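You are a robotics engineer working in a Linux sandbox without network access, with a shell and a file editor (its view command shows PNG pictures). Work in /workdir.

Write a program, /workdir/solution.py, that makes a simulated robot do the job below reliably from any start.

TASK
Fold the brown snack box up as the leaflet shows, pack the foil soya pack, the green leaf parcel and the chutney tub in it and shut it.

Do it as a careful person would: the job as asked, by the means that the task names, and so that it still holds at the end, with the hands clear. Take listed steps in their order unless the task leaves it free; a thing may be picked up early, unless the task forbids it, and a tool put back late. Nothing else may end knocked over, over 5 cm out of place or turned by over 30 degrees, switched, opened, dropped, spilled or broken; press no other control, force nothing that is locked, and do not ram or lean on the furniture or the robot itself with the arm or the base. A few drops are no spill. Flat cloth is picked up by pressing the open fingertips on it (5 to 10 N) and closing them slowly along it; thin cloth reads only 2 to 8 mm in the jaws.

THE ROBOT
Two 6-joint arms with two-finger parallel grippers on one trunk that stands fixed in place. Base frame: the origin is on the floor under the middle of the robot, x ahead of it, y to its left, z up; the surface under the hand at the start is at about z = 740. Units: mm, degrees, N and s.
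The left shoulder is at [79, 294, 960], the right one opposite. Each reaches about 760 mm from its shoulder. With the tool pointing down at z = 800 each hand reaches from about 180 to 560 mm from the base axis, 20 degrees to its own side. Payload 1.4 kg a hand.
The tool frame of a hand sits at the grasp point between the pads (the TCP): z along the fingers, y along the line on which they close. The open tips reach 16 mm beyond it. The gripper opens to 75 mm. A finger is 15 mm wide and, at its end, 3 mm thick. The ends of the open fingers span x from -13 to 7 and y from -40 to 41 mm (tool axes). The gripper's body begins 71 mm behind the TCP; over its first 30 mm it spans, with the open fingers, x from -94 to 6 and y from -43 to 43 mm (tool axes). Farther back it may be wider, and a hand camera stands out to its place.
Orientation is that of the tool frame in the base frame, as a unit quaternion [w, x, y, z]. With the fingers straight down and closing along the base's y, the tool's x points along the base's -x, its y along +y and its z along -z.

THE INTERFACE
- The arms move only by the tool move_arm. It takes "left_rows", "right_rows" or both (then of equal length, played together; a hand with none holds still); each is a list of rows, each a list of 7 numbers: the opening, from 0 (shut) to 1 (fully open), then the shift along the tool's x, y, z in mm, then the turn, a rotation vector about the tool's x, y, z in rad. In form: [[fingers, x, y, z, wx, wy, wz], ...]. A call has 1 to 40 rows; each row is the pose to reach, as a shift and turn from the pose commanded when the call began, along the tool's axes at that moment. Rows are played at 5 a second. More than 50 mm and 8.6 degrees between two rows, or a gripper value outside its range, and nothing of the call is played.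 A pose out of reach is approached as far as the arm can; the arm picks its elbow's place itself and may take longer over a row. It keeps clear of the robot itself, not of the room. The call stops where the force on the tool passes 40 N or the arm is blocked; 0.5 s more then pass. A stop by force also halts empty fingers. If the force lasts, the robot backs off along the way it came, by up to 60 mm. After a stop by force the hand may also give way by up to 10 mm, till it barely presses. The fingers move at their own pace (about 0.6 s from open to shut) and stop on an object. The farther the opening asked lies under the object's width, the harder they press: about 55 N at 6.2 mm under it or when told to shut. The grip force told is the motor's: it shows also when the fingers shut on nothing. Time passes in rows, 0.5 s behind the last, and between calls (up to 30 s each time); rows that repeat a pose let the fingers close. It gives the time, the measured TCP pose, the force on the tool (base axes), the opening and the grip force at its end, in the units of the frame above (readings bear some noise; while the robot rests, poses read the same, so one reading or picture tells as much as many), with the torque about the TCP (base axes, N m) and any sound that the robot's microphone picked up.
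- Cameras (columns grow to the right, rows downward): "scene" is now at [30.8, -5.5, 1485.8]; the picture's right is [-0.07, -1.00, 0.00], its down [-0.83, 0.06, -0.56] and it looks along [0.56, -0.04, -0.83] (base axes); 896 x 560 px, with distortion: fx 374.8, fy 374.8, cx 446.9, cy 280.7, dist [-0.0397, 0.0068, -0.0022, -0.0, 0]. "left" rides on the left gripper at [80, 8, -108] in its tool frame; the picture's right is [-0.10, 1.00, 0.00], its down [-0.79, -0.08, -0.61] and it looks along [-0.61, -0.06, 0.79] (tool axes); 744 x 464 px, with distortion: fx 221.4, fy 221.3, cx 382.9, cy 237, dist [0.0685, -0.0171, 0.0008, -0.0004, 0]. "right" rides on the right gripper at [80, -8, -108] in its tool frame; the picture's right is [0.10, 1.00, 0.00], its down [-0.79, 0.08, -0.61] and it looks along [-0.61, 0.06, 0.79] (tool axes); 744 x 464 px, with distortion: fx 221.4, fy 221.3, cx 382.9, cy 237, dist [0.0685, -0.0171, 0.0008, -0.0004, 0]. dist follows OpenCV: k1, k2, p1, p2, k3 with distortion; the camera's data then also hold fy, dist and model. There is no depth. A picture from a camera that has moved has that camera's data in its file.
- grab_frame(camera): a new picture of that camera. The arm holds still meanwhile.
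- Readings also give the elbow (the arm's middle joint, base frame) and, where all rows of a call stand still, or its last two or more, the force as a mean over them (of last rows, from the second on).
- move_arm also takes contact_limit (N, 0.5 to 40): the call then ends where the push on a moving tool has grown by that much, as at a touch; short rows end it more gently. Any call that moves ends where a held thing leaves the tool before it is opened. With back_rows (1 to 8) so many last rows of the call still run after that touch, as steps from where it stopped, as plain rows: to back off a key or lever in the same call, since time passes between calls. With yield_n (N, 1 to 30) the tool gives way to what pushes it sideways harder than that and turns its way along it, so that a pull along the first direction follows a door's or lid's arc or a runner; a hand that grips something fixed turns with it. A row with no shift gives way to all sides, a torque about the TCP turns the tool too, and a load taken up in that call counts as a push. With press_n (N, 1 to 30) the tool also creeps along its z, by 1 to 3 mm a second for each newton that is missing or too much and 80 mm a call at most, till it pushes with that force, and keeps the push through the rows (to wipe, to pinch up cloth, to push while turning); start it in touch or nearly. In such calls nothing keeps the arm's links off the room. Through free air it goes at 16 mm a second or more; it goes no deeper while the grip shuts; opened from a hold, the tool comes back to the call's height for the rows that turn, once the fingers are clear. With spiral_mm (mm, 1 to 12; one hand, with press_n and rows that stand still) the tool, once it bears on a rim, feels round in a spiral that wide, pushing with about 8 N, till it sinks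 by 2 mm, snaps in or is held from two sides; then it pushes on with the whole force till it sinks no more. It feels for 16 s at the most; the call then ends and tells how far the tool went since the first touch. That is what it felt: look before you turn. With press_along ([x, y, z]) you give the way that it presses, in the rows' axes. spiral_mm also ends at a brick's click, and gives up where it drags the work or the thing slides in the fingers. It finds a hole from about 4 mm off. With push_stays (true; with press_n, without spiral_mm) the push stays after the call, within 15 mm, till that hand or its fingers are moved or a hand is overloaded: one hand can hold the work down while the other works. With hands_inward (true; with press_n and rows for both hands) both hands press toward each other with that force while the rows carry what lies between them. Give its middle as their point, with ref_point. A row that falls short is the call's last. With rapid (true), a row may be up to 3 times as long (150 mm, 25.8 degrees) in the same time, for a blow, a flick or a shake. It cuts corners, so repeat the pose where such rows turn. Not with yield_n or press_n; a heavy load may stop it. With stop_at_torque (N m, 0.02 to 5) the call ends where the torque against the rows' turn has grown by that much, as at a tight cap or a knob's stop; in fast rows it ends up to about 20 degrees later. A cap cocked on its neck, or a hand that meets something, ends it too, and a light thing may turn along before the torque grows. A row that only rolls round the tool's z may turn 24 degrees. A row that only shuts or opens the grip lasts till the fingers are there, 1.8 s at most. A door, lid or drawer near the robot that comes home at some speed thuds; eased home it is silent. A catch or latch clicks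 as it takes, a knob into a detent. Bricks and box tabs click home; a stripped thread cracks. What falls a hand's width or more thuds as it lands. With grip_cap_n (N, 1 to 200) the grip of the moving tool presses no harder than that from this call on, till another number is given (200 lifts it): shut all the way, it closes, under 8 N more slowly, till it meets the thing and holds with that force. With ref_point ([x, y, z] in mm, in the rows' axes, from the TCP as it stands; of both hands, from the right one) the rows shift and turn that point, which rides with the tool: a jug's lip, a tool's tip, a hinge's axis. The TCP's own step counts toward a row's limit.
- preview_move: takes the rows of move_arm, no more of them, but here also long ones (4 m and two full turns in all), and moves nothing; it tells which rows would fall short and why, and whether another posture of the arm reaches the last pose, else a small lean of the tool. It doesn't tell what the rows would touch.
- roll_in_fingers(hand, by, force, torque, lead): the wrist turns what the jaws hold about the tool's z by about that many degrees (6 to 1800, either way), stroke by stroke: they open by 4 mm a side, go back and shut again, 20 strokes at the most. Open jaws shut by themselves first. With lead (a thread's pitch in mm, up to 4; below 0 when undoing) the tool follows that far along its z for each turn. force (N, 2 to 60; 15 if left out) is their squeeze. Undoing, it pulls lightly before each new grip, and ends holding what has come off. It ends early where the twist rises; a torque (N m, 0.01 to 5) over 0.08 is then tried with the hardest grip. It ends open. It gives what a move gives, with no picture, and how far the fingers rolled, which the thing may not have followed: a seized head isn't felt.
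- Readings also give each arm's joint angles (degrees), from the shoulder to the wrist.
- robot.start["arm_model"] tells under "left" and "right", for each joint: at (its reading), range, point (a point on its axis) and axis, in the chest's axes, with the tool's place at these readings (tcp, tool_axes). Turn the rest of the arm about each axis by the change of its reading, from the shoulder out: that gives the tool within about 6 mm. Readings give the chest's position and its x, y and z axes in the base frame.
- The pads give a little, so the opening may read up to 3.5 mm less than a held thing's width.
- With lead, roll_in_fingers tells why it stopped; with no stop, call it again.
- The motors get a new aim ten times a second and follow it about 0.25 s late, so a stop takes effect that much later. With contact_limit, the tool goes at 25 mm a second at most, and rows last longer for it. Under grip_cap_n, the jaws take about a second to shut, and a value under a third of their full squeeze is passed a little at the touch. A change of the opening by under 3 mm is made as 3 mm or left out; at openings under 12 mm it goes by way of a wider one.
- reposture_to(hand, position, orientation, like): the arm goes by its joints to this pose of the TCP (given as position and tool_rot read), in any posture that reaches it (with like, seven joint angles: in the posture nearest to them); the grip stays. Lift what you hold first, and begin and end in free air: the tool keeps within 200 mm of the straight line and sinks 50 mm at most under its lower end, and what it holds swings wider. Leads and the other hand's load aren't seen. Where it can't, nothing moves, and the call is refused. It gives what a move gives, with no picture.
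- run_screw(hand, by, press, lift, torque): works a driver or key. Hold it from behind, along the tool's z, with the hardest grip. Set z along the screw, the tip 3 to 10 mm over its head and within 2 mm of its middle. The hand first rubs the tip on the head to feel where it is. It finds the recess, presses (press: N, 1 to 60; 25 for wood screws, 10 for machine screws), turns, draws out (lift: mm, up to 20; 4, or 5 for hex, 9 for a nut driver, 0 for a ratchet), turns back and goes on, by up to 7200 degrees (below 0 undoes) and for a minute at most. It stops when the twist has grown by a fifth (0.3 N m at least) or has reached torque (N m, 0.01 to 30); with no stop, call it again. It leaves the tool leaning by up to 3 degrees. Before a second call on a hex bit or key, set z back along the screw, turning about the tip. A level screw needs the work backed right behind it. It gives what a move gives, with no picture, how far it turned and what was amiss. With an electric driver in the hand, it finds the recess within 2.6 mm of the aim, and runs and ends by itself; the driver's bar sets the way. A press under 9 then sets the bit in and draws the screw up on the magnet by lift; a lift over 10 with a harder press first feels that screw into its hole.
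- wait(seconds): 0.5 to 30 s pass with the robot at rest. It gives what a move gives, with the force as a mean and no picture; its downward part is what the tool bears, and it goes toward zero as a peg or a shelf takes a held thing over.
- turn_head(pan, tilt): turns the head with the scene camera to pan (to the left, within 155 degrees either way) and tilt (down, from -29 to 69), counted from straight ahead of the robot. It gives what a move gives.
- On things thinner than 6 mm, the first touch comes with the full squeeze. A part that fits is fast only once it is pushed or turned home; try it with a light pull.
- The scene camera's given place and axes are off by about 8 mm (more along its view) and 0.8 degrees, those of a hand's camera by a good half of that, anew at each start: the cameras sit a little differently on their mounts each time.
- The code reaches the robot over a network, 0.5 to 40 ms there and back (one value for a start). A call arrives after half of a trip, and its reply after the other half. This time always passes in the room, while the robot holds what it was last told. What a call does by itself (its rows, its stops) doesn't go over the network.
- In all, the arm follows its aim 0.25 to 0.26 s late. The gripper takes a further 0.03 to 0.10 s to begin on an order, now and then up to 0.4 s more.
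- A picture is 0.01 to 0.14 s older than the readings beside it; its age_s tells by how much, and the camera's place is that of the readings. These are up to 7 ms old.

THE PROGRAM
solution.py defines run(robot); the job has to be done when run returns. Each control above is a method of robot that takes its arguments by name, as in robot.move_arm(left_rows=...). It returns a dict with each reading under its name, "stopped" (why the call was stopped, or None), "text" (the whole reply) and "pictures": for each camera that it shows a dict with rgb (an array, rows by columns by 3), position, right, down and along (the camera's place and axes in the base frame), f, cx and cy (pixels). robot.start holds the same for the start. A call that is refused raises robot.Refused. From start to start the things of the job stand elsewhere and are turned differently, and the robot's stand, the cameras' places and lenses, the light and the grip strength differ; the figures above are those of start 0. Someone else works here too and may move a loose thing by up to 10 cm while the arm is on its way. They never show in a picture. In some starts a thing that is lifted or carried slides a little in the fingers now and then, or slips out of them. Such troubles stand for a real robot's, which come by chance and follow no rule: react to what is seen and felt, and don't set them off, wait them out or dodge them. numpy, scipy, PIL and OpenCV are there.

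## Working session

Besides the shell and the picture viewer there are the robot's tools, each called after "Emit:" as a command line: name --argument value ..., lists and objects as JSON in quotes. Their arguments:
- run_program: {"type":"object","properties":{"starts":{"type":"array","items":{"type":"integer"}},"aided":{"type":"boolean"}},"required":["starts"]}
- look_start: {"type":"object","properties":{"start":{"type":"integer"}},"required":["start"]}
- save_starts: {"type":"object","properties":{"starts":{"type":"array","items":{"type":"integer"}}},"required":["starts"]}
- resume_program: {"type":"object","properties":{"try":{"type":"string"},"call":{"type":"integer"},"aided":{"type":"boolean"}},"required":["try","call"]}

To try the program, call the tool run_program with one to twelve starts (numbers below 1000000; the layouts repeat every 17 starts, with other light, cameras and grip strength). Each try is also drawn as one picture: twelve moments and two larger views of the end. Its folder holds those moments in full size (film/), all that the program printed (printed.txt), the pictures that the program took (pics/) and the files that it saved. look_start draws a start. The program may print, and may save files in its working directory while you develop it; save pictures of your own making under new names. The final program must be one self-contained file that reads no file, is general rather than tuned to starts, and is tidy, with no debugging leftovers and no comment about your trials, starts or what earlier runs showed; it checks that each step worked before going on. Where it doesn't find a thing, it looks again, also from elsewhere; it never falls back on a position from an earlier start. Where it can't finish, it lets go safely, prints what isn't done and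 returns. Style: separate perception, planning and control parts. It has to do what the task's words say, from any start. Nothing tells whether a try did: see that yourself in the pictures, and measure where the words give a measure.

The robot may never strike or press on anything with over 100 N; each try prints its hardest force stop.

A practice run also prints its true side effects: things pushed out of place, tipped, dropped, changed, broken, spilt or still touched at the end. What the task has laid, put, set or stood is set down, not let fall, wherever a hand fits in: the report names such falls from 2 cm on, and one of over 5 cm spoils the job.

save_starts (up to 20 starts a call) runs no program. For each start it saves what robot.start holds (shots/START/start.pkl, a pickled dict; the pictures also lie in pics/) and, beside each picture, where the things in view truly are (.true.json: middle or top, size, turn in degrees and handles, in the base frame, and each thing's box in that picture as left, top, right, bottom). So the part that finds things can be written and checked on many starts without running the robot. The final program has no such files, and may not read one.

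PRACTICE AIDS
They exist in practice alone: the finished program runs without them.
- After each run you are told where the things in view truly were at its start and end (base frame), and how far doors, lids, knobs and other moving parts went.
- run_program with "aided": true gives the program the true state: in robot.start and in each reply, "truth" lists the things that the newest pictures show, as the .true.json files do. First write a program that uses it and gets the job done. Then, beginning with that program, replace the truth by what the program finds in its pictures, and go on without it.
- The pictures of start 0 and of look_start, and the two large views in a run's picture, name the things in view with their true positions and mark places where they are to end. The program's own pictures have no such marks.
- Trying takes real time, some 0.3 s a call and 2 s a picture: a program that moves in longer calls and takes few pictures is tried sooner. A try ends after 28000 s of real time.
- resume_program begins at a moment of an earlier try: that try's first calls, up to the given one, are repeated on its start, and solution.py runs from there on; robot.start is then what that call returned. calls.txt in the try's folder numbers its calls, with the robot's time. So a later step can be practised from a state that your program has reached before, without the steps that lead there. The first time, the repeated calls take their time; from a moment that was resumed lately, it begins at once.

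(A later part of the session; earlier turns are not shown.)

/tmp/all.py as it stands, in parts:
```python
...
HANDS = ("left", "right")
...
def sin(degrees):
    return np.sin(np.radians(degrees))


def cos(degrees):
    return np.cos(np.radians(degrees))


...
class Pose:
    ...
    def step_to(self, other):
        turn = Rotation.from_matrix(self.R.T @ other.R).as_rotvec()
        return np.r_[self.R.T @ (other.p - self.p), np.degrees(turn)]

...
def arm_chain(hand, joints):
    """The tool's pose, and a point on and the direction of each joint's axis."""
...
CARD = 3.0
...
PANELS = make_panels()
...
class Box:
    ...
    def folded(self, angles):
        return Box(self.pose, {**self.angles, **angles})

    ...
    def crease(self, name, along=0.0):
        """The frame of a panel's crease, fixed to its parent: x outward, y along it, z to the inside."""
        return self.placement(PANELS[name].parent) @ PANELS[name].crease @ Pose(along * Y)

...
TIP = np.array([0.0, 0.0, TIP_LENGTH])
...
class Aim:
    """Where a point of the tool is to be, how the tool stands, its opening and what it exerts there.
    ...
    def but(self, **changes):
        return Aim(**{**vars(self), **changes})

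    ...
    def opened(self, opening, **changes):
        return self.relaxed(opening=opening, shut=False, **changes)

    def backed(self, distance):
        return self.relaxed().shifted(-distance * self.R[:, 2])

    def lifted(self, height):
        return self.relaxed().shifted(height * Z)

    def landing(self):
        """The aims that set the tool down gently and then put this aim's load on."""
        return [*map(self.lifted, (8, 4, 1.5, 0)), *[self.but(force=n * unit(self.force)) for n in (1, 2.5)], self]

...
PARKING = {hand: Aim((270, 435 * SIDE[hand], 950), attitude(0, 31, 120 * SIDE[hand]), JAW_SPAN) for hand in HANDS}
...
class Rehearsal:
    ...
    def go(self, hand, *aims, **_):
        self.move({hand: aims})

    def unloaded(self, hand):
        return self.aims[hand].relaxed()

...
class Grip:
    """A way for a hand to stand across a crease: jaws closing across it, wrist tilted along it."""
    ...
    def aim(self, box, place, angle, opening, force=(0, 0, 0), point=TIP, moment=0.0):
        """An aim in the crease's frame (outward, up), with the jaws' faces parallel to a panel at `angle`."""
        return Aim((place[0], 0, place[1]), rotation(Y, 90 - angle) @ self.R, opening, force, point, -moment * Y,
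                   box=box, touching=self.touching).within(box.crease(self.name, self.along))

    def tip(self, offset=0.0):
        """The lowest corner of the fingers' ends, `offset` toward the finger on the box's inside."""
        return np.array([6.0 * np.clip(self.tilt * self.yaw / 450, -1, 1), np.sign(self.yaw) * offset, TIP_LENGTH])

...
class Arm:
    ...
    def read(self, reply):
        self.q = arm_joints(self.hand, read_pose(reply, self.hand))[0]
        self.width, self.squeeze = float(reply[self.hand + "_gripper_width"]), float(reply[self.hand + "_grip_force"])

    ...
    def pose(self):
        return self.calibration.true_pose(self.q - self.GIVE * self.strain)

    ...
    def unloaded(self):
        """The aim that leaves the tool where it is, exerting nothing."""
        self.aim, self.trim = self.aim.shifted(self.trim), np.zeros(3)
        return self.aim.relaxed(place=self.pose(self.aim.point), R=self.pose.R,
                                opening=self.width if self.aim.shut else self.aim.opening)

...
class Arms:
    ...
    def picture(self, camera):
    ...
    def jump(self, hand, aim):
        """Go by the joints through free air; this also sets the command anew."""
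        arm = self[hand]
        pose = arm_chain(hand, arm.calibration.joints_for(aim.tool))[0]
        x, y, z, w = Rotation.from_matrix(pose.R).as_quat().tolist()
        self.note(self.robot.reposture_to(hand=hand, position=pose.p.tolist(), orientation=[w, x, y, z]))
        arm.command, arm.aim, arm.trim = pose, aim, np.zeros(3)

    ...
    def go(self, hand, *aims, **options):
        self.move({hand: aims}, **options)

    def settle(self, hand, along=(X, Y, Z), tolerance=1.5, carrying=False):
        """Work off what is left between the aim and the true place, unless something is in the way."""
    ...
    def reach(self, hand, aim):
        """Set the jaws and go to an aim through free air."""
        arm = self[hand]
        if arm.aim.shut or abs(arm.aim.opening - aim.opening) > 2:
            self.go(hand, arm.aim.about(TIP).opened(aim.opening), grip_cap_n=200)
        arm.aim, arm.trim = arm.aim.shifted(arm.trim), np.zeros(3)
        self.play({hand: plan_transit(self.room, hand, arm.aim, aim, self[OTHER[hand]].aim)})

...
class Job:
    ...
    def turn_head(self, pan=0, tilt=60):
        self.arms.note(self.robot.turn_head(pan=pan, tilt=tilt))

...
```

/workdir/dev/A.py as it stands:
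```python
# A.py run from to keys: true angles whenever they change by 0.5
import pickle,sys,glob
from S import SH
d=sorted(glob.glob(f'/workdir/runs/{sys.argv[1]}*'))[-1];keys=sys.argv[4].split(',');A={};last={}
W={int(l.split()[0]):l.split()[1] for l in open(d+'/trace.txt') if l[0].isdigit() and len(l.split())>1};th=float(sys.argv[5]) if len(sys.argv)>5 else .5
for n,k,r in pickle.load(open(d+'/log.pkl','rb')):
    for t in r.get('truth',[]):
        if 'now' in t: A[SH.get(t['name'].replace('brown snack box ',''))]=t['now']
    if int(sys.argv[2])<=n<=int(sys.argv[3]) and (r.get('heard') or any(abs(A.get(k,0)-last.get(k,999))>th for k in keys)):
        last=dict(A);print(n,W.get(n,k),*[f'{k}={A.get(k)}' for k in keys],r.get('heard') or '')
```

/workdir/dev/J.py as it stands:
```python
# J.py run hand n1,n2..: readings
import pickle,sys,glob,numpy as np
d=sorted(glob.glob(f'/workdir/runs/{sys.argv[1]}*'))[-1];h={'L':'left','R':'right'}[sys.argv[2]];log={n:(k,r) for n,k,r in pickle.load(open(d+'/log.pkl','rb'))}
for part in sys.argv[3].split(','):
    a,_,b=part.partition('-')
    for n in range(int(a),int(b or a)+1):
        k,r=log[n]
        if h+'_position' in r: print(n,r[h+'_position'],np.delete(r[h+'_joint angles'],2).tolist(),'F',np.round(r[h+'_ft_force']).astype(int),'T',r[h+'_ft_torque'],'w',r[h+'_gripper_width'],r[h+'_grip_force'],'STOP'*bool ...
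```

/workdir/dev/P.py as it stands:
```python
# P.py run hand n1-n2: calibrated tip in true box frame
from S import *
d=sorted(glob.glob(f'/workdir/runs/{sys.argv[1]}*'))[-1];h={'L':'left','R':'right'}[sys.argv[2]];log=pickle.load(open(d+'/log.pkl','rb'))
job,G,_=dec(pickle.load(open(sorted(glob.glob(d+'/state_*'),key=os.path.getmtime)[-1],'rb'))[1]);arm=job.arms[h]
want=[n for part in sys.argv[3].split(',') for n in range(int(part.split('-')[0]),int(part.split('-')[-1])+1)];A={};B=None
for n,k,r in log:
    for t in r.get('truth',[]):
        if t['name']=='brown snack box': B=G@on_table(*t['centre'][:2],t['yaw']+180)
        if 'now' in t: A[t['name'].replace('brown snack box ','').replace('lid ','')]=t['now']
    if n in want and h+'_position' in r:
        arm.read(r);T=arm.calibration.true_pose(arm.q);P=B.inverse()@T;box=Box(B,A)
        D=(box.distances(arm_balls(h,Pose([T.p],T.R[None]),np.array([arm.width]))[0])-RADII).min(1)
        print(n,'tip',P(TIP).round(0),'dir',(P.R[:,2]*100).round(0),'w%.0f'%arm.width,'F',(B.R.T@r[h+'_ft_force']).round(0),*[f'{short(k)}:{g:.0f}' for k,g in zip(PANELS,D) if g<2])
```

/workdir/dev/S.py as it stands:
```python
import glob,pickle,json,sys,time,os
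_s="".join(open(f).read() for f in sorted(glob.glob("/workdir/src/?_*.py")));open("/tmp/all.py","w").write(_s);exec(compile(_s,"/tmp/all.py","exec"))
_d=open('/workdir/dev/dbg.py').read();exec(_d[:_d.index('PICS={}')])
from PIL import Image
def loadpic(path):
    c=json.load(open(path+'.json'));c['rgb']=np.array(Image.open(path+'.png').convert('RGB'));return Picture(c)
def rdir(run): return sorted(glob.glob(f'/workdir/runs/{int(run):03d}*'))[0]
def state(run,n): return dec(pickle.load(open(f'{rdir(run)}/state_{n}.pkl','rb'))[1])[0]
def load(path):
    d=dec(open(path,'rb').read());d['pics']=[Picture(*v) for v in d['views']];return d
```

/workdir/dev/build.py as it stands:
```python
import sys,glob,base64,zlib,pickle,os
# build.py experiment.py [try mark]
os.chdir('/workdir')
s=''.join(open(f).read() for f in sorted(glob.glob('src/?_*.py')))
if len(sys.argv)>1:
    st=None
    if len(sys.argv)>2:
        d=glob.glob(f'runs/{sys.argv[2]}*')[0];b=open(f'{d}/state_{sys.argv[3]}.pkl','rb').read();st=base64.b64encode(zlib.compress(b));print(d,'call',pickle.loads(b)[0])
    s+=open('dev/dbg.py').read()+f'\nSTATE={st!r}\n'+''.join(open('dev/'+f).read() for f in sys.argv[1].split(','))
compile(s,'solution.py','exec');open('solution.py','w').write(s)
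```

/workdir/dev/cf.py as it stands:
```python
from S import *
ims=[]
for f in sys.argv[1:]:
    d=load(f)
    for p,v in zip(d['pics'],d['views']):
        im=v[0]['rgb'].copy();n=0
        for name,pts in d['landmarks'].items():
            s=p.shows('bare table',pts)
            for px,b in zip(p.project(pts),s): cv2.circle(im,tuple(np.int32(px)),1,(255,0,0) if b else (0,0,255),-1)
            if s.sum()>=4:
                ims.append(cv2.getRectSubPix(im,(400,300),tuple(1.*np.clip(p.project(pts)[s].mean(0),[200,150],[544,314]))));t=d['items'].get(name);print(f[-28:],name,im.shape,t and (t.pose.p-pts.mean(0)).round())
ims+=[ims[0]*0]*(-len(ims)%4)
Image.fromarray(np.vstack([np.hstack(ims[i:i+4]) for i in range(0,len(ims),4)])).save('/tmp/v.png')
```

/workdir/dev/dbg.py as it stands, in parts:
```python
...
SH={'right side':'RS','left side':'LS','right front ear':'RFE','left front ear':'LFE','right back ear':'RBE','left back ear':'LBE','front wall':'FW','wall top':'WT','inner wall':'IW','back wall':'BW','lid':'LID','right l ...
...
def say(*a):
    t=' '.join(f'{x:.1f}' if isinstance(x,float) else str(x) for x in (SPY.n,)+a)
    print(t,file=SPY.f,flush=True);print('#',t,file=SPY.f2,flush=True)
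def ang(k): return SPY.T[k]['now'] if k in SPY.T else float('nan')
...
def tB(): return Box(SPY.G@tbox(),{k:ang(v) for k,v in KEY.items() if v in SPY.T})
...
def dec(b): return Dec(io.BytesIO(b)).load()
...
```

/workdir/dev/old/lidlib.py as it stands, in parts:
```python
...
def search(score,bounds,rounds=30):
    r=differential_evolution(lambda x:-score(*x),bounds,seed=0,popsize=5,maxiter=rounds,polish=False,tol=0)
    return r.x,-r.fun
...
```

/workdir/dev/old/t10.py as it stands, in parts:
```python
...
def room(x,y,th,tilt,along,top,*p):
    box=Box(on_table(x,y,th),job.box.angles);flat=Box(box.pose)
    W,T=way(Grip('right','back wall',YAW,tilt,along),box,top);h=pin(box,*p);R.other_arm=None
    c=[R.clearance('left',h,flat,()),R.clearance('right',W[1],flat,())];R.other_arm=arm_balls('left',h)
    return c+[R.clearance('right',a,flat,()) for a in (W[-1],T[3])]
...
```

```bash
cd /workdir/dev; cat > prystat.py <<'E'
import glob,re,pickle,sys,numpy as np
out=[]
for d in sorted(sum([glob.glob(f'/workdir/runs/{p}*') for p in sys.argv[1:]],[])):
    L=open(d+'/trace.txt').read().split('\n');log={n:r for n,k,r in pickle.load(open(d+'/log.pkl','rb'))}
    A={'RS':0,'LS':0};cur=None
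    for l in L:
        w=l.split()
        if len(w)<3: continue
        if w[0]=='#' and w[2]=='pry': cur=l;N={}
        elif re.fullmatch(r'pry:\d+',w[1]): N[w[1]]=int(w[0])
        elif w[0]=='#' and w[2]=='look':
            m=re.search(r'([LR]S)=(-?\d+)',l)
            if cur and m and len(N)>2:
                if A[m[1]]<8:
                    n=list(N.values());h=re.search('left|right',cur)[0];r=log[n[1]];g=lambda k,df=0:int((re.search(k+r'(-?\d+)',cur) or [0,df])[1]);s=1 if m[1]=='RS' else -1
                    out.append((m[1],h[0],g('yaw'),f"{d.split('start')[1]}:t{g('tilt')}d{g('dip')}l{g('lean',45)} T{s*log[n[0]][h+'_ft_torque'][1]:.1f},{s*r[h+'_ft_torque'][1]:.1f} w{r[h+'_gripper_width']:.0f} g{r[h+'_grip_force']:.0f} w{log[n[2]][h+'_gripper_width']:.0f}>{m[2]}"))
                cur=None
            if m: A[m[1]]=int(m[2])
from itertools import groupby
for k,g in groupby(sorted(out,key=lambda r:r[:3]),key=lambda r:r[:3]): print(*k,' | '.join(r[3] for r in g))
E
python prystat.py 085
```

```text
LS l -90 41:t0d3l45 T0.5,-0.2 w63 g13 w50>25
LS r -90 19:t0d3l45 T0.7,-0.6 w65 g14 w25>20 | 31:t25d3l45 T0.6,0.0 w59 g8 w34>15
LS r 90 17:t5d3l45 T0.7,-0.5 w65 g11 w0>2 | 17:t14d5l45 T0.6,0.2 w55 g5 w15>8 | 21:t0d3l45 T0.7,-0.2 w67 g15 w42>20 | 25:t8d3l45 T0.4,-0.8 w65 g15 w14>2 | 25:t16d5l45 T0.5,0.2 w57 g5 w0>10 | 27:t0d3l45 T0.7,-0.8 w66 g17 w38>20 | 29:t0d3l45 T0.5,-0.7 w66 g16 w40>20 | 35:t0d3l45 T0.6,-0.9 w64 g16 w53>24 | 40:t3d3l45 T0.4,-0.6 w68 g13 w53>25 | 43:t0d3l45 T0.7,-0.4 w64 g9 w35>18 | 49:t0d3l45 T0.8,-0.6 w66 g14 w50>25
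RS l 90 17:t25d3l45 T0.7,-0.1 w61 g10 w14>-2 | 17:t25d5l42 T0.7,0.4 w57 g3 w0>2 | 17:t25d2l45 T0.6,-0.1 w63 g10 w49>19 | 29:t25d3l45 T0.8,0.0 w63 g8 w49>23 | 31:t16d3l45 T-0.5,-0.8 w64 g12 w48>26 | 49:t25d3l45 T0.5,-0.2 w64 g10 w49>19
RS r -90 21:t0d3l34 T0.7,-0.2 w64 g12 w50>14 | 27:t-3d3l32 T-0.4,-1.4 w67 g18 w52>11 | 35:t-5d3l45 T0.8,-0.3 w62 g9 w49>20 | 40:t-5d3l45 T0.5,-0.2 w64 g5 w49>20 | 43:t-9d3l45 T0.6,-0.6 w62 g14 w49>19
RS r 90 19:t0d3l30 T0.6,-0.3 w61 g14 w56>13 | 25:t-5d3l25 T0.7,-0.5 w62 g15 w59>10 | 41:t-25d3l36 T0.7,-0.2 w64 g12 w53>20
```

```bash
cd /workdir/dev; cat > x.py <<'E'
def experiment(job):
    arms=job.arms;hand='left';name='right side';length=PANELS[name].length
    def trial(label,tilt=25,cap=16,a0=84,a1=87.5,press=28,inset=16,lean=4,along=-23,light=5):
        box=job.room.box=tB().folded({name:0});grip=Grip(name,90,tilt,along);W=inset+length-1.5
        def feeling(gap): return grip.aim(box,(length+1.5+gap,0),a0,W,-light*Z,grip.tip(-W/2-1.5))
        def straddling(press): return grip.aim(box,(W/2+1.5-inset-4,CARD/2),a1,W,-press*Z,grip.tip())
        def leaning(angle):
            width=inset*cos(angle)+length*np.sqrt(1-(inset/length*sin(angle))**2)-3
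            return grip.aim(box,(-inset-4,CARD),90+angle,width,(0,0,-29),grip.tip(width/2+1.5)).but(shut=True)
        o=[label,ang('RS')]
        def note():
            r=SPY.log[-1][2];o.append('| w%.1f g%.0f RS%.1f T%.2f b%.0f'%(r['left_gripper_width'],r['left_grip_force'],ang('RS'),box.pose.R[:,1]@r['left_ft_torque'],box.pose.step_to(tB().pose)[0]))
        try:
            arms.reach(hand,feeling(8).backed(22));arms.settle(hand)
            arms.go(hand,*feeling(8).landing(),step=14)
            arms.go(hand,feeling(-4).but(force=feeling(0).force-light*box.crease(name).R[:,0]),step=4);note()
            arms.go(hand,straddling(press));note()
            arms.go(hand,straddling(press).but(shut=True),hold=2,grip_cap_n=cap);note()
            arms.go(hand,leaning(lean),turn=2,step=4,hold=2);note()
        except Interrupted: o.append('INT')
        here=arms.unloaded(hand);arms.go(hand,here.but(force=-7*Z),here.opened(75).lifted(4),here.opened(75).lifted(25));say(*o)
    trial('new');trial('new');trial('a86',a1=86);trial('cap12',cap=12);trial('cap20',cap=20);trial('in20',inset=20);trial('in11',inset=11);trial('full',lean=40)
E
python build.py x.py 081_start17 108
```

```text
runs/081_start17 call 108
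```

Emit:
resume_program --try "081_start17" --call 108 --aided true

```text
start 17: the program ran to its end; ended at 323 s after 102 calls; force stops 2, the hardest at 42 N; side effects: none; picture: runs/086_start17/film.png
truly, at the start (base frame, mm): brown snack box middle [456.0, -72.0, 741.0], turned -165.0 degrees; foil soya pack middle [407.0, 190.0, 750.0], turned 29.0 degrees; brown snack box inside top [456.0, -74.0, 743.0], turned -165.0 degrees; green leaf parcel middle [540.0, 312.0, 750.0], turned 55.0 degrees; chutney tub middle [661.0, 146.0, 750.0], turned -19.0 degrees; brown snack box inner wall middle [409.0, 99.0, 741.0], turned to -0.0 degrees (shut 90.0, open 0.0); brown snack box right side middle [346.0, -102.0, 741.0], turned to 0.0 degrees (shut 90.0, open 0.0); brown snack box right front ear middle [316.0, 11.0, 741.0], turned to -0.0 degrees (shut 90.0, open 0.0); brown snack box wall top middle [417.0, 71.0, 741.0], turned to -0.0 degrees (shut 90.0, open 0.0); brown snack box right back ear middle [378.0, -215.0, 741.0], turned to 0.0 degrees (shut 90.0, open 0.0); brown snack box front wall middle [425.0, 42.0, 741.0], turned to -0.0 degrees (shut 90.0, open 0.0); brown snack box left front ear middle [534.0, 71.0, 741.0], turned to -0.0 degrees (shut 90.0, open 0.0); brown snack box back wall middle [487.0, -186.0, 741.0], turned to -0.0 degrees (shut 90.0, open 0.0); brown snack box right lid wing middle [418.0, -326.0, 741.0], turned to 0.0 degrees (shut 90.0, open 0.0); brown snack box left side middle [565.0, -43.0, 741.0], turned to 0.0 degrees (shut 90.0, open 0.0); brown snack box lid middle [516.0, -295.0, 741.0], turned to 0.0 degrees (shut 90.0, open 0.0)
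truly, at the end (base frame, mm): brown snack box middle [473.0, -59.0, 741.0], turned -170.0 degrees; foil soya pack middle [367.0, 267.0, 750.0], turned 0.0 degrees; brown snack box inside top [473.0, -61.0, 743.0], turned -170.0 degrees; green leaf parcel middle [540.0, 312.0, 750.0], turned 55.0 degrees; chutney tub middle [485.0, 218.0, 750.0], turned -35.0 degrees; brown snack box right side middle [361.0, -79.0, 742.0], turned to 0.1 degrees (shut 90.0, open 0.0); brown snack box right front ear middle [340.0, 37.0, 742.0], turned to 0.1 degrees (shut 90.0, open 0.0); brown snack box front wall middle [451.0, 58.0, 742.0], turned to 0.1 degrees (shut 90.0, open 0.0); brown snack box wall top middle [446.0, 87.0, 742.0], turned to 0.0 degrees (shut 90.0, open 0.0); brown snack box right back ear middle [382.0, -195.0, 742.0], turned to 0.1 degrees (shut 90.0, open 0.0); brown snack box inner wall middle [441.0, 116.0, 742.0], turned to 0.0 degrees (shut 90.0, open 0.0); brown snack box back wall middle [494.0, -175.0, 742.0], turned to 0.0 degrees (shut 90.0, open 0.0); brown snack box left side middle [584.0, -39.0, 742.0], turned to 0.1 degrees (shut 90.0, open 0.0); brown snack box left front ear middle [563.0, 77.0, 742.0], turned to 0.1 degrees (shut 90.0, open 0.0); brown snack box left back ear middle [605.0, -154.0, 742.0], turned to 0.0 degrees (shut 90.0, open 0.0); brown snack box right lid wing middle [414.0, -308.0, 742.0], turned to 0.0 degrees (shut 90.0, open 0.0)
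truly, parts that move: brown snack box inner wall turns from 90 (shut) to 0 (open) degrees: -0 at the start, -0 to -0 on the way, 0 at the end; brown snack box right side turns from 90 (shut) to 0 (open) degrees: 0 at the start, 0 to 10.5 on the way, 0.1 at the end; brown snack box right front ear turns from 90 (shut) to 0 (open) degrees: -0 at the start, -0 to 0.1 on the way, 0.1 at the end; brown snack box wall top turns from 90 (shut) to 0 (open) degrees: -0 at the start, -0 to -0 on the way, 0 at the end; brown snack box right back ear turns from 90 (shut) to 0 (open) degrees: 0 at the start, 0 to 0.1 on the way, 0.1 at the end; brown snack box front wall turns from 90 (shut) to 0 (open) degrees: -0 at the start, -0 to 0.1 on the way, 0.1 at the end; brown snack box left front ear turns from 90 (shut) to 0 (open) degrees: -0 at the start, -0 to 0.1 on the way, 0.1 at the end; brown snack box back wall turns from 90 (shut) to 0 (open) degrees: -0 at the start, -0 to -0 on the way, 0 at the end
```

```bash
cd /workdir/dev; bash L 086
```

```text
/workdir/runs/086_start17
120 !  stop row 6 (left hand): blocked (outside)
121 new 0.0 | w67.2 g2 RS-0.0 T0.35 b6 | w66.8 g0 RS0.0 T-0.03 b7 | w65.5 g10 RS-0.0 T-0.24 b6 | w61.9 g0 RS2.2 T-0.01 b7
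134 new 0.4 | w67.2 g2 RS0.1 T0.39 b5 | w67.0 g0 RS0.1 T-0.51 b5 | w66.1 g12 RS0.1 T-0.61 b5 | w64.7 g11 RS9.4 T-0.97 b5
147 a86 0.0 | w67.0 g2 RS-0.0 T0.35 b8 | w66.6 g0 RS0.0 T0.01 b8 | w62.8 g10 RS0.0 T-0.31 b8 | w61.5 g12 RS8.8 T-0.91 b8
160 cap12 0.0 | w66.8 g2 RS-0.0 T0.39 b7 | w66.6 g0 RS0.0 T-0.27 b7 | w65.5 g11 RS-0.0 T-0.54 b7 | w65.1 g9 RS8.2 T-0.99 b7
173 cap20 0.0 | w67.2 g1 RS-0.0 T0.33 b4 | w67.0 g0 RS0.0 T-0.57 b5 | w58.2 g15 RS1.3 T-0.77 b5 | w50.8 g16 RS10.5 T-0.76 b4
184 in20 0.0 | w71.2 g2 RS-0.0 T0.26 b5 | w70.8 g0 RS0.0 T-0.43 b8 | w69.7 g11 RS-0.0 T-0.57 b8 | w68.5 g11 RS8.5 T-1.02 b8
197 in11 0.0 | w62.4 g2 RS-0.0 T0.45 b5 | w62.2 g1 RS0.0 T-0.61 b5 | w61.3 g12 RS0.0 T-0.74 b5 | w59.6 g10 RS8.9 T-0.89 b5
209 !  stop row 23 (left hand): force at 42 N 
209 !  left hand OOR row 22 (row 22: posture; short by 5.0 mm and 1.0 degrees)
210 !  stop row 3 (left hand): force at 40 N 
210 FAILED Interrupted('stopped in row 3 (left hand): force at 40 N 
210 end t=323 cpu=0 @(487,-66,741,9,t0) tub(499,210,750,t0) soya(381,259,750,t0) leaf(555,303,750,t0)
```

```bash
cd /workdir/dev; grep crease_over ../runs/085_start29/log.txt | head -1; python J.py 085_start29 R 133-140; python P.py 085_start29 R 133-140; python A.py 085_start29 130 146 RS,LS 3; grep -h "crease_over " ../runs/08[15]*/log.txt | cut -d' ' -f3- | sort | uniq -c | sort -rn | cut -c1-90 | head -30
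```

```text
129 crease_over right yaw90 lean31 RS P3 
133 [332.6, -102.8, 756.0] [27.9, 32.3, 119.6, 28.2, 88.9, 95.2] F [ 2  3 25] T [0.36, -0.74, 0.06] w 75.0 0.1 
134 [363.6, -96.9, 749.9] [25.7, 65.5, 65.5, 80.5, 87.3, 92.1] F [-2  1 27] T [-0.09, 0.55, -0.06] w 16.1 8.6 
135 [353.9, -97.7, 759.2] [25.7, 64.5, 66.6, 82.0, 86.3, 89.6] F [0 0 2] T [0.04, -0.1, 0.02] w 6.6 0.7 STOP
136 [367.0, -91.5, 766.4] [25.5, 64.2, 64.1, 82.1, 85.8, 89.4] F [-2 -1 -1] T [0.1, -0.46, -0.07] w 6.6 1.8 
137 [369.8, -89.6, 773.5] [25.4, 63.2, 64.0, 82.1, 85.3, 87.6] F [-7 -4  4] T [0.29, -0.66, 0.07] w 74.4 0.1 
138 [370.6, -88.7, 775.9] [25.2, 63.0, 63.8, 82.1, 84.9, 86.7] F [-1  0 -1] T [0.12, -0.35, -0.03] w 74.6 0.1 
139 [370.6, -88.7, 775.9] [25.2, 63.0, 63.8, 82.1, 84.9, 86.7] F [-1 -1 -1] T [0.14, -0.39, -0.02] w 74.6 0.1 
140 [370.7, -88.7, 776.1] [25.2, 63.0, 63.8, 82.1, 84.9, 86.7] F [-2  1 -1] T [0.15, -0.41, -0.04] w 74.6 0.0 
133 tip [-91.  -1.  -4.] dir [  -7.   -0. -100.] w75 F [ 3.  2. 25.] base:-2
134 tip [-62.  -5.   2.] dir [-58.  -2. -81.] w16 F [-1.  2. 27.] base:-4 RS:-6
135 tip [-76.  -2.  11.] dir [-60.   0. -80.] w7 F [0. 0. 2.] RS:-5
136 tip [-81.  -1.  18.] dir [-56.   3. -82.] w7 F [-2. -1. -1.] RS:-3
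137 tip [-94.  -2.  24.] dir [-55.   4. -83.] w74 F [-8. -1.  4.] base:-0
138 tip [-94.  -1.  27.] dir [-54.   4. -84.] w75 F [-0.  0. -1.]
139 tip [-94.  -1.  27.] dir [-54.   4. -84.] w75 F [-1. -0. -1.]
140 tip [-94.  -1.  27.] dir [-54.   4. -84.] w75 F [-2.  2. -1.]
130 crease_ov:9/reach RS=70.9 LS=0.0 
134 crease_ov:11 RS=140.7 LS=0.0 
135 crease_ov:13 RS=125.1 LS=0.0 
136 crease_ov:14 RS=116.9 LS=0.0 
137 back_out RS=80.3 LS=0.0 
     12 right yaw90 LS P0 
      4 right yaw-90 lean30 RS P3 
      4 right yaw-90 RS P0 
      2 right yaw90 lean37 RS P1 
      2 right yaw90 lean36 LS P2 
      2 right yaw90 lean31 RS P3 
      2 right yaw-90 tilt-7 RS P2 
      2 left yaw-90 LS P0 
      1 right yaw90 tilt12 along-3 LS P4 
      1 right yaw90 tilt-9 lean33 RS P5 
      1 right yaw90 tilt-4 along3 LS P2 
      1 right yaw90 lean33 LS P2 
      1 right yaw90 lean32 LS P3 
      1 right yaw90 lean31 LS P3 
      1 right yaw90 along-14 LS P2 
      1 right yaw90 LS P2 
      1 right yaw90 LS P1 
      1 right yaw-90 tilt-9 RS P3 
      1 right yaw-90 tilt-6 RS P2 
      1 right yaw-90 tilt-4 along3 RS P2 
      1 right yaw-90 tilt-4 RS P2 
      1 right yaw-90 tilt-25 RS P8 
      1 right yaw-90 lean35 RS P2 
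      1 right yaw-90 along7 lean30 RS P4 
      1 right yaw-90 LS P0 
      1 left yaw90 tilt3 along-3 RS P2 
      1 left yaw90 tilt25 lean34 RS P9 
      1 left yaw90 tilt25 along-35 lean36 RS P12 
      1 left yaw90 tilt18 along-3 RS P6 
```

```bash
cd /workdir/dev; cat > /tmp/a.py <<'E'
from S import *
for d in sorted(glob.glob('../runs/08[15]*')):
    job=dec(pickle.load(open(d+'/state_57.pkl','rb'))[1])[0];log=pickle.load(open(d+'/log.pkl','rb'));o=[]
    W={int(l.split()[0]):l.split()[1] for l in open(d+'/trace.txt') if l[0].isdigit() and len(l.split())>1}
    for h in HANDS:
        q,n,j6=max((r[h+'_joint angles'][4],n,r[h+'_joint angles'][6]) for n,k,r in log if h+'_joint angles' in r)
        o.append(f'{h[0]} off{job.arms[h].calibration.params[3]:.1f} max{q} j6={j6:.0f} {W.get(n,"")[:12]}')
    B=[(n,r) for n,k,r in log if W.get(n,'').startswith('crease_ov') and r.get('stopped')]
    print(d[8:],*o,*[f"| STOP{n} {np.delete(r[('left' if 'left hand' in r['stopped'] else 'right')+'_joint angles'],2)[1:].round()}" for n,r in B])
E
python - </tmp/a.py
```

```text
081_start17 l off5.6 max79.6 j6=-50  r off0.3 max81.2 j6=40 
081_start18 l off-1.2 max81.3 j6=-48 fold_ear:7/s r off1.8 max84.7 j6=60 park/reach
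081_start20 l off-0.1 max88.3 j6=-90  r off-3.4 max86.4 j6=41 
081_start21 l off1.5 max80.6 j6=-51 park/reach r off-2.7 max80.6 j6=-37 pry:24
081_start23 l off-4.4 max81.9 j6=-46 raise_bac:9/ r off1.8 max86.8 j6=4 park/reach
081_start24 l off-0.3 max79.7 j6=-50  r off-3.4 max88.0 j6=62 park/reach | STOP211 [ 31. 125.  26.  83. 107.]
081_start25 l off-1.4 max88.0 j6=-6 back_out r off3.0 max80.4 j6=-54 crease_ov:11
081_start26 l off-1.8 max82.0 j6=-49 park/reach r off-2.8 max87.7 j6=62 park/reach
081_start28 l off2.1 max79.5 j6=-49  r off-0.0 max87.3 j6=64  | STOP287 [ 62.  74.  84. 111.  64.] | STOP304 [ 63.  72.  85. 112.  63.] | STOP305 [ 63.  71.  85. 112.  63.]
081_start29 l off1.4 max79.0 j6=-53 fold_ear:7/s r off4.2 max81.9 j6=89 crease_ov:13 | STOP153 [65. 64. 82. 87. 89.]
081_start32 l off-3.2 max88.3 j6=45 back_out r off-3.1 max86.2 j6=29 
081_start33 l off0.8 max87.8 j6=15 park/reach r off-2.9 max83.3 j6=-67 fold_lid_:17
085_start17 l off5.4 max79.5 j6=-50  r off0.4 max81.2 j6=40  | STOP187 [ 48.  88.  15.  80. -18.] | STOP190 [ 73.  48.  55.  42. -24.]
085_start19 l off-3.1 max80.6 j6=-45 slide:10/tak r off-2.5 max84.4 j6=-46 park/reach
085_start21 l off1.5 max80.7 j6=-50 park/reach r off-2.7 max80.5 j6=-47 pack:3/pick_
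085_start25 l off-1.4 max82.9 j6=-53 shut_lid:34/ r off3.1 max80.6 j6=-58 fold_lid_:17
085_start27 l off-0.1 max79.6 j6=-50 park/reach r off-1.1 max81.3 j6=-47 pry:25
085_start29 l off1.5 max79.3 j6=-49  r off4.3 max87.1 j6=-54 park/reach | STOP135 [64. 67. 82. 86. 90.]
085_start31 l off3.1 max79.1 j6=-50  r off-0.1 max84.2 j6=42 
085_start35 l off-1.2 max81.5 j6=-49 park/reach r off1.5 max80.6 j6=-47 pry:25
085_start40 l off-4.4 max83.3 j6=-48 slide:10/tak r off1.7 max79.4 j6=-50 
085_start41 l off-0.4 max79.0 j6=-49  r off-3.9 max83.2 j6=-50 fold_ear:7/s
085_start43 l off-1.9 max80.4 j6=-47 roll_fron:37 r off-3.7 max83.0 j6=-44 park/reach | STOP196 [ 33. 141. -32. 116. -60.] | STOP198 [ 33. 141. -31. 116. -60.]
085_start49 l off-3.4 max83.2 j6=-45 slide:10/tak r off-3.4 max82.7 j6=-39 park/reach | STOP233 [75. 44. 47. 44.  1.] | STOP300 [ 37. 122.  -6. 116. -48.]
```

```bash
cd /workdir/dev; cat > x.py <<'E'
def experiment(job):
    arms=job.arms;hand='right';arm=arms[hand]
    def aim(q): T=arm_chain(hand,np.array(q,float))[0];return Aim(T(TIP),T.R,40)
    arms.jump('left',PARKING['left']);arms.jump(hand,aim([25,35,60,60,90,0]))
    for j5 in (60,90,112,135):
        o=[]
        for j6 in (-110,-90,-60,0,30,60,90,110):
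            c=arm.command;qs=[[25,35,60,60,90+(j5-90)*s,j6*s] for s in (.33,.66,1)]+[[25,35,60,j4,j5,j6] for j4 in range(64,90,2)]
            rows=arm.rows([(aim(q).tool,40) for q in qs]);arm.command=c
            t=SPY.r.preview_move(right_rows=rows)['text'];m=re.search(r'row (\d+)[^\n]*',t)
            o.append(f'{j6}:'+(f'{qs[int(m[1])-1][3]} {m[0][:60]}' if m else 'ok'))
        say(j5,*o)
    say(t[:300])
    arms.jump(hand,aim([25,35,60,70,88,90]))
    for j4 in (76,80,83,86,88):
        arms.go(hand,aim([25,35,60,j4,88,90]),hold=2);r=SPY.log[-1][2];say(j4,r['right_joint angles'],r['right_ft_force'],r['right_ft_torque'])
    job.turn_head(-30,50);arms.picture('scene');arms.picture('left')
E
python build.py x.py
```

```text
(no output)
```

Emit:
run_program --starts '[29]' --aided true

```text
start 29: the program ran to its end; ended at 12 s after 43 calls; force stops 0; side effects: none; picture: runs/087_start29/film.png
truly, at the start (base frame, mm): brown snack box middle [428.0, -80.0, 741.0], turned -160.0 degrees; foil soya pack middle [350.0, 214.0, 750.0], turned 130.0 degrees; brown snack box inside top [429.0, -82.0, 743.0], turned -160.0 degrees; green leaf parcel middle [532.0, 286.0, 750.0], turned 82.0 degrees; chutney tub middle [564.0, 159.0, 750.0], turned -69.0 degrees; brown snack box right side middle [322.0, -119.0, 741.0], turned to 0.0 degrees (shut 90.0, open 0.0); brown snack box right front ear middle [281.0, -9.0, 741.0], turned to -0.0 degrees (shut 90.0, open 0.0); brown snack box right back ear middle [363.0, -229.0, 741.0], turned to 0.0 degrees (shut 90.0, open 0.0); brown snack box front wall middle [387.0, 31.0, 741.0], turned to -0.0 degrees (shut 90.0, open 0.0); brown snack box wall top middle [377.0, 59.0, 741.0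], turned to -0.0 degrees (shut 90.0, open 0.0); brown snack box inner wall middle [366.0, 87.0, 741.0], turned to -0.0 degrees (shut 90.0, open 0.0); brown snack box back wall middle [469.0, -191.0, 741.0], turned to -0.0 degrees (shut 90.0, open 0.0); brown snack box left side middle [534.0, -41.0, 741.0], turned to 0.0 degrees (shut 90.0, open 0.0); brown snack box left front ear middle [493.0, 70.0, 741.0], turned to -0.0 degrees (shut 90.0, open 0.0); brown snack box right lid wing middle [413.0, -336.0, 741.0], turned to 0.0 degrees (shut 90.0, open 0.0); brown snack box left back ear middle [575.0, -151.0, 741.0], turned to 0.0 degrees (shut 90.0, open 0.0)
truly, at the end (base frame, mm): brown snack box middle [428.0, -80.0, 741.0], turned -160.0 degrees; foil soya pack middle [350.0, 214.0, 750.0], turned 130.0 degrees; brown snack box inside top [429.0, -82.0, 743.0], turned -160.0 degrees; green leaf parcel middle [532.0, 286.0, 750.0], turned 82.0 degrees; chutney tub middle [564.0, 159.0, 750.0], turned -69.0 degrees; brown snack box right side middle [322.0, -119.0, 741.0], turned to 0.0 degrees (shut 90.0, open 0.0); brown snack box left side middle [534.0, -41.0, 741.0], turned to 0.0 degrees (shut 90.0, open 0.0); brown snack box back wall middle [469.0, -191.0, 741.0], turned to -0.0 degrees (shut 90.0, open 0.0); brown snack box front wall middle [387.0, 31.0, 741.0], turned to -0.0 degrees (shut 90.0, open 0.0); brown snack box wall top middle [377.0, 59.0, 741.0], turned to -0.0 degrees (shut 90.0, open 0.0); brown snack box right back ear middle [363.0, -229.0, 741.0], turned to 0.0 degrees (shut 90.0, open 0.0); brown snack box right front ear middle [281.0, -9.0, 741.0], turned to -0.0 degrees (shut 90.0, open 0.0); brown snack box left back ear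 middle [575.0, -151.0, 741.0], turned to 0.0 degrees (shut 90.0, open 0.0); brown snack box left front ear middle [493.0, 70.0, 741.0], turned to -0.0 degrees (shut 90.0, open 0.0); brown snack box inner wall middle [366.0, 87.0, 741.0], turned to -0.0 degrees (shut 90.0, open 0.0); brown snack box lid middle [508.0, -297.0, 741.0], turned to 0.0 degrees (shut 90.0, open 0.0)
truly, parts that move: brown snack box right side turns from 90 (shut) to 0 (open) degrees: 0 at the start, 0 to 0 on the way, 0 at the end; brown snack box right front ear turns from 90 (shut) to 0 (open) degrees: -0 at the start, -0 to -0 on the way, -0 at the end; brown snack box right back ear turns from 90 (shut) to 0 (open) degrees: 0 at the start, 0 to 0 on the way, 0 at the end; brown snack box front wall turns from 90 (shut) to 0 (open) degrees: -0 at the start, -0 to -0 on the way, -0 at the end; brown snack box wall top turns from 90 (shut) to 0 (open) degrees: -0 at the start, -0 to -0 on the way, -0 at the end; brown snack box inner wall turns from 90 (shut) to 0 (open) degrees: -0 at the start, -0 to -0 on the way, -0 at the end; brown snack box back wall turns from 90 (shut) to 0 (open) degrees: -0 at the start, -0 to -0 on the way, -0 at the end; brown snack box left side turns from 90 (shut) to 0 (open) degrees: 0 at the start, 0 to 0 on the way, 0 at the end
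```

```bash
cd /workdir/dev; cat ../runs/087*/log.txt | cut -c1-600; ls ../runs/087*/pics
```

```text
2 60 -110:ok -90:ok -60:ok 0:ok 30:ok 60:ok 90:ok 110:ok
2 90 -110:ok -90:ok -60:ok 0:ok 30:ok 60:ok 90:ok 110:ok
2 112 -110:ok -90:ok -60:ok 0:ok 30:ok 60:ok 90:ok 110:ok
2 135 -110:ok -90:ok -60:ok 0:ok 30:ok 60:ok 90:ok 110:ok
2 every row is in reach
4 76 [25.1, 34.4, 0.0, 60.3, 76.1, 88.1, 89.7] [-3.7, -2.0, -1.1] [-0.03, 0.0, -0.01]
5 80 [25.2, 34.6, 0.0, 60.1, 80.4, 88.0, 89.8] [-3.7, -1.3, -1.2] [-0.02, 0.0, 0.04]
6 83 [25.1, 34.7, 0.0, 59.9, 83.3, 88.0, 89.8] [-3.2, -1.0, -1.9] [0.04, -0.01, 0.02]
7 86 [25.1, 34.7, 0.0, 59.8, 83.6, 87.9, 89.9] [-1.8, 0.3, -0.4] [0.09, -0.17, -0.01]
8 88 [25.2, 34.7, 0.0, 60.1, 83.8, 87.9, 90.1] [1.9, 0.6, -0.1] [0.14, -0.25, 0.01]
11 end t=12 cpu=0 @(428,-80,741,20,t0) tub(564,159,750,t0) soya(350,214,750,t0) leaf(532,286,750,t0)
000_left.json
000_left.png
000_right.json
000_right.png
000_scene.json
000_scene.png
044_scene.json
044_scene.png
045_left.json
045_left.png
```

```bash
cd /workdir/runs/087_start29/pics; python -c "
from PIL import Image
a=Image.open('044_scene.png').crop((300,100,800,560));b=Image.open('045_left.png').crop((150,0,744,300));c=Image.new('RGB',(1094,460));c.paste(a,(0,0));c.paste(b,(500,0));c.save('/tmp/v.png')"
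```

```text
(no output)
```

View /tmp/v.png

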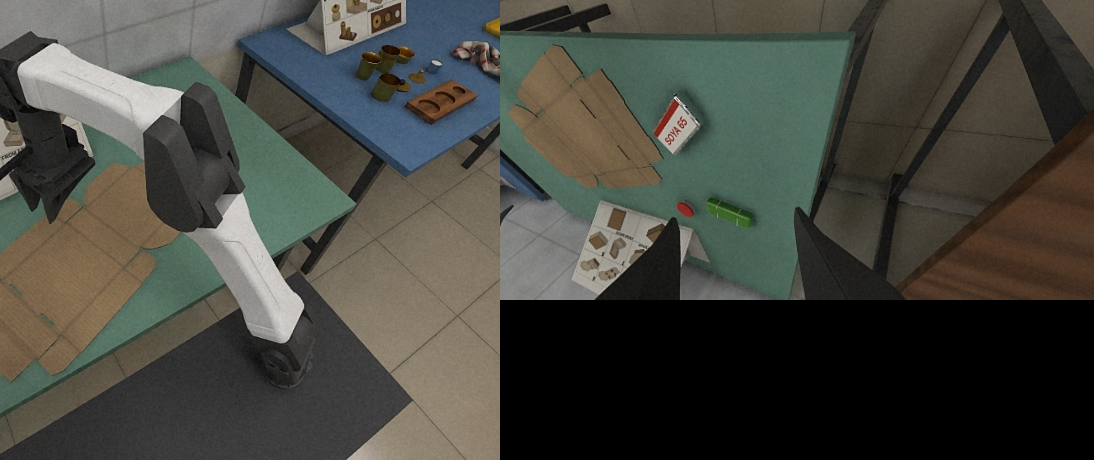

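```bash
cd /workdir/dev; grep -n "soya(" ../runs/085_start31/trace.txt | cut -c1-120 | sed -n '1,14p'; python cf.py ../runs/085_start31/confirm_0391.pkl
```

```text
1:6 calibrate/reach L19 F[ 1 -1  2] w75.0 @(436,-66,741,1,t0) tub(588,93,750,t0) soya(714,96,750,t0) leaf(485,243,750,t0
24:# 57 rake left roll90 lean49 swing5 stroke65 soya(717,102,85) P7 
28:63 rake:16 L18 F[-5  2  1] w0.0  soya(672,134,750,t0)
33:# 70 rake left roll90 lean29 veer-60 soya(670,131,82) P11 
39:78 rake:16 L18 F[-1  1 -1] w0.0  soya(674,195,750,t0)
44:# 85 rake left roll90 lean28 swing15 soya(673,193,80) P2 
52:95 rake:16 L18 F[-7  1  1] w0.0  soya(615,214,750,t0)
57:# 102 rake left roll0 swing-11 veer-49 soya(616,212,83) P8 
63:110 rake:16 L18 F[-2  0  0] w24.2  soya(590,254,750,t0)
444:# 600 pack flip180 end180 soya(590,252,80) P5 reach:3
458:616 pack:3/pick_up:7 L7 F[-1 -1  0] w53.3  soya(585,255,751,t0)
459:617 pack:4/put_down:5 L7 F[-9  2 -1] w53.3  soya(581,256,826,t1)
460:618 pack:4/put_down:6 L23 F[ 4 -5 -1] w53.3  soya(358,0,830,t1)
462:622 pack:4/put_down:10/settle L1 F[-1  1 -2] w53.3  soya(361,-2,837,t0)
085_start31/confirm_0391.pkl foil soya pack (464, 744, 3) [-1.  2.  0.]
```

View /tmp/v.png

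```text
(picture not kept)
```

```bash
cd /workdir/dev; cat > fwstat.py <<'E'
from S import *
for d in sorted(sum([glob.glob(f'../runs/{p}*') for p in sys.argv[1:]],[])):
    log=pickle.load(open(d+'/log.pkl','rb'));A={};o=[];on=False
    W={int(l.split()[0]):l.split() for l in open(d+'/trace.txt') if l[0].isdigit() and len(l.split())>1}
    for n,k,r in log:
        for t in r.get('truth',[]):
            if 'now' in t: A[SH.get(t['name'].replace('brown snack box ',''))]=t['now']
        w=W.get(n,['','']);m=re.fullmatch(r'roll_fron:(\d+)',w[1])
        if m and int(m[1])>57 and (len(w)<3 or w[2][0]!='L'): o.append(f"{r['right_ft_force'][2]:.0f}>{A['WT']:.0f}"+'+'*str(r.get('heard')).count('click')+'!'*bool(r['stopped']));on=True
        if on and w[1].startswith('raise_bac'): o.append(f"| {A['WT']:.0f}");on=False
    if o: print(d[8:],*o,'end',A['WT'],*re.findall(r'top_(?:yaw|lean)-?\d+',open(d+'/log.txt').read()))
E
python fwstat.py 085
```

```text
085_start17 14>80++ -2>80 | 80 end 80.1 top_yaw-26 top_lean17
085_start19 14>69 2>85++! -1>86 | 85 end 81.3 top_yaw-26 top_lean18
085_start21 16>80++ -1>80 | 80 end 77.0 top_yaw206 top_lean12
085_start25 18>69 23>69 26>70 29>70 31>70 34>70 -2>86++ | 85 end 80.9 top_yaw206 top_lean13
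085_start27 13>78 20>81++ -3>82 | 81 end 79.9 top_yaw-26 top_lean20
085_start29 12>60 18>77 22>80++ -2>80 | 79 end 36.6 top_yaw-26 top_lean22
085_start31 17>80++ -3>80 | 80 end 76.8 top_yaw-26 top_lean16 top_yaw-26 top_lean19 top_yaw-26 top_lean19
085_start35 16>80++ -2>80 | 80 end 81.2 top_yaw-26 top_lean17
085_start40 14>80++ -3>80 | 80 end 80.4 top_yaw-26 top_lean18
085_start41 13>80++ -2>80 | 80 end 80.9 top_yaw-26 top_lean20
085_start43 13>80++ 1>80 | 80 end 76.7 top_yaw-26 top_lean22
085_start49 16>80++ -0>81 | 80 end 75.6 top_yaw206
```

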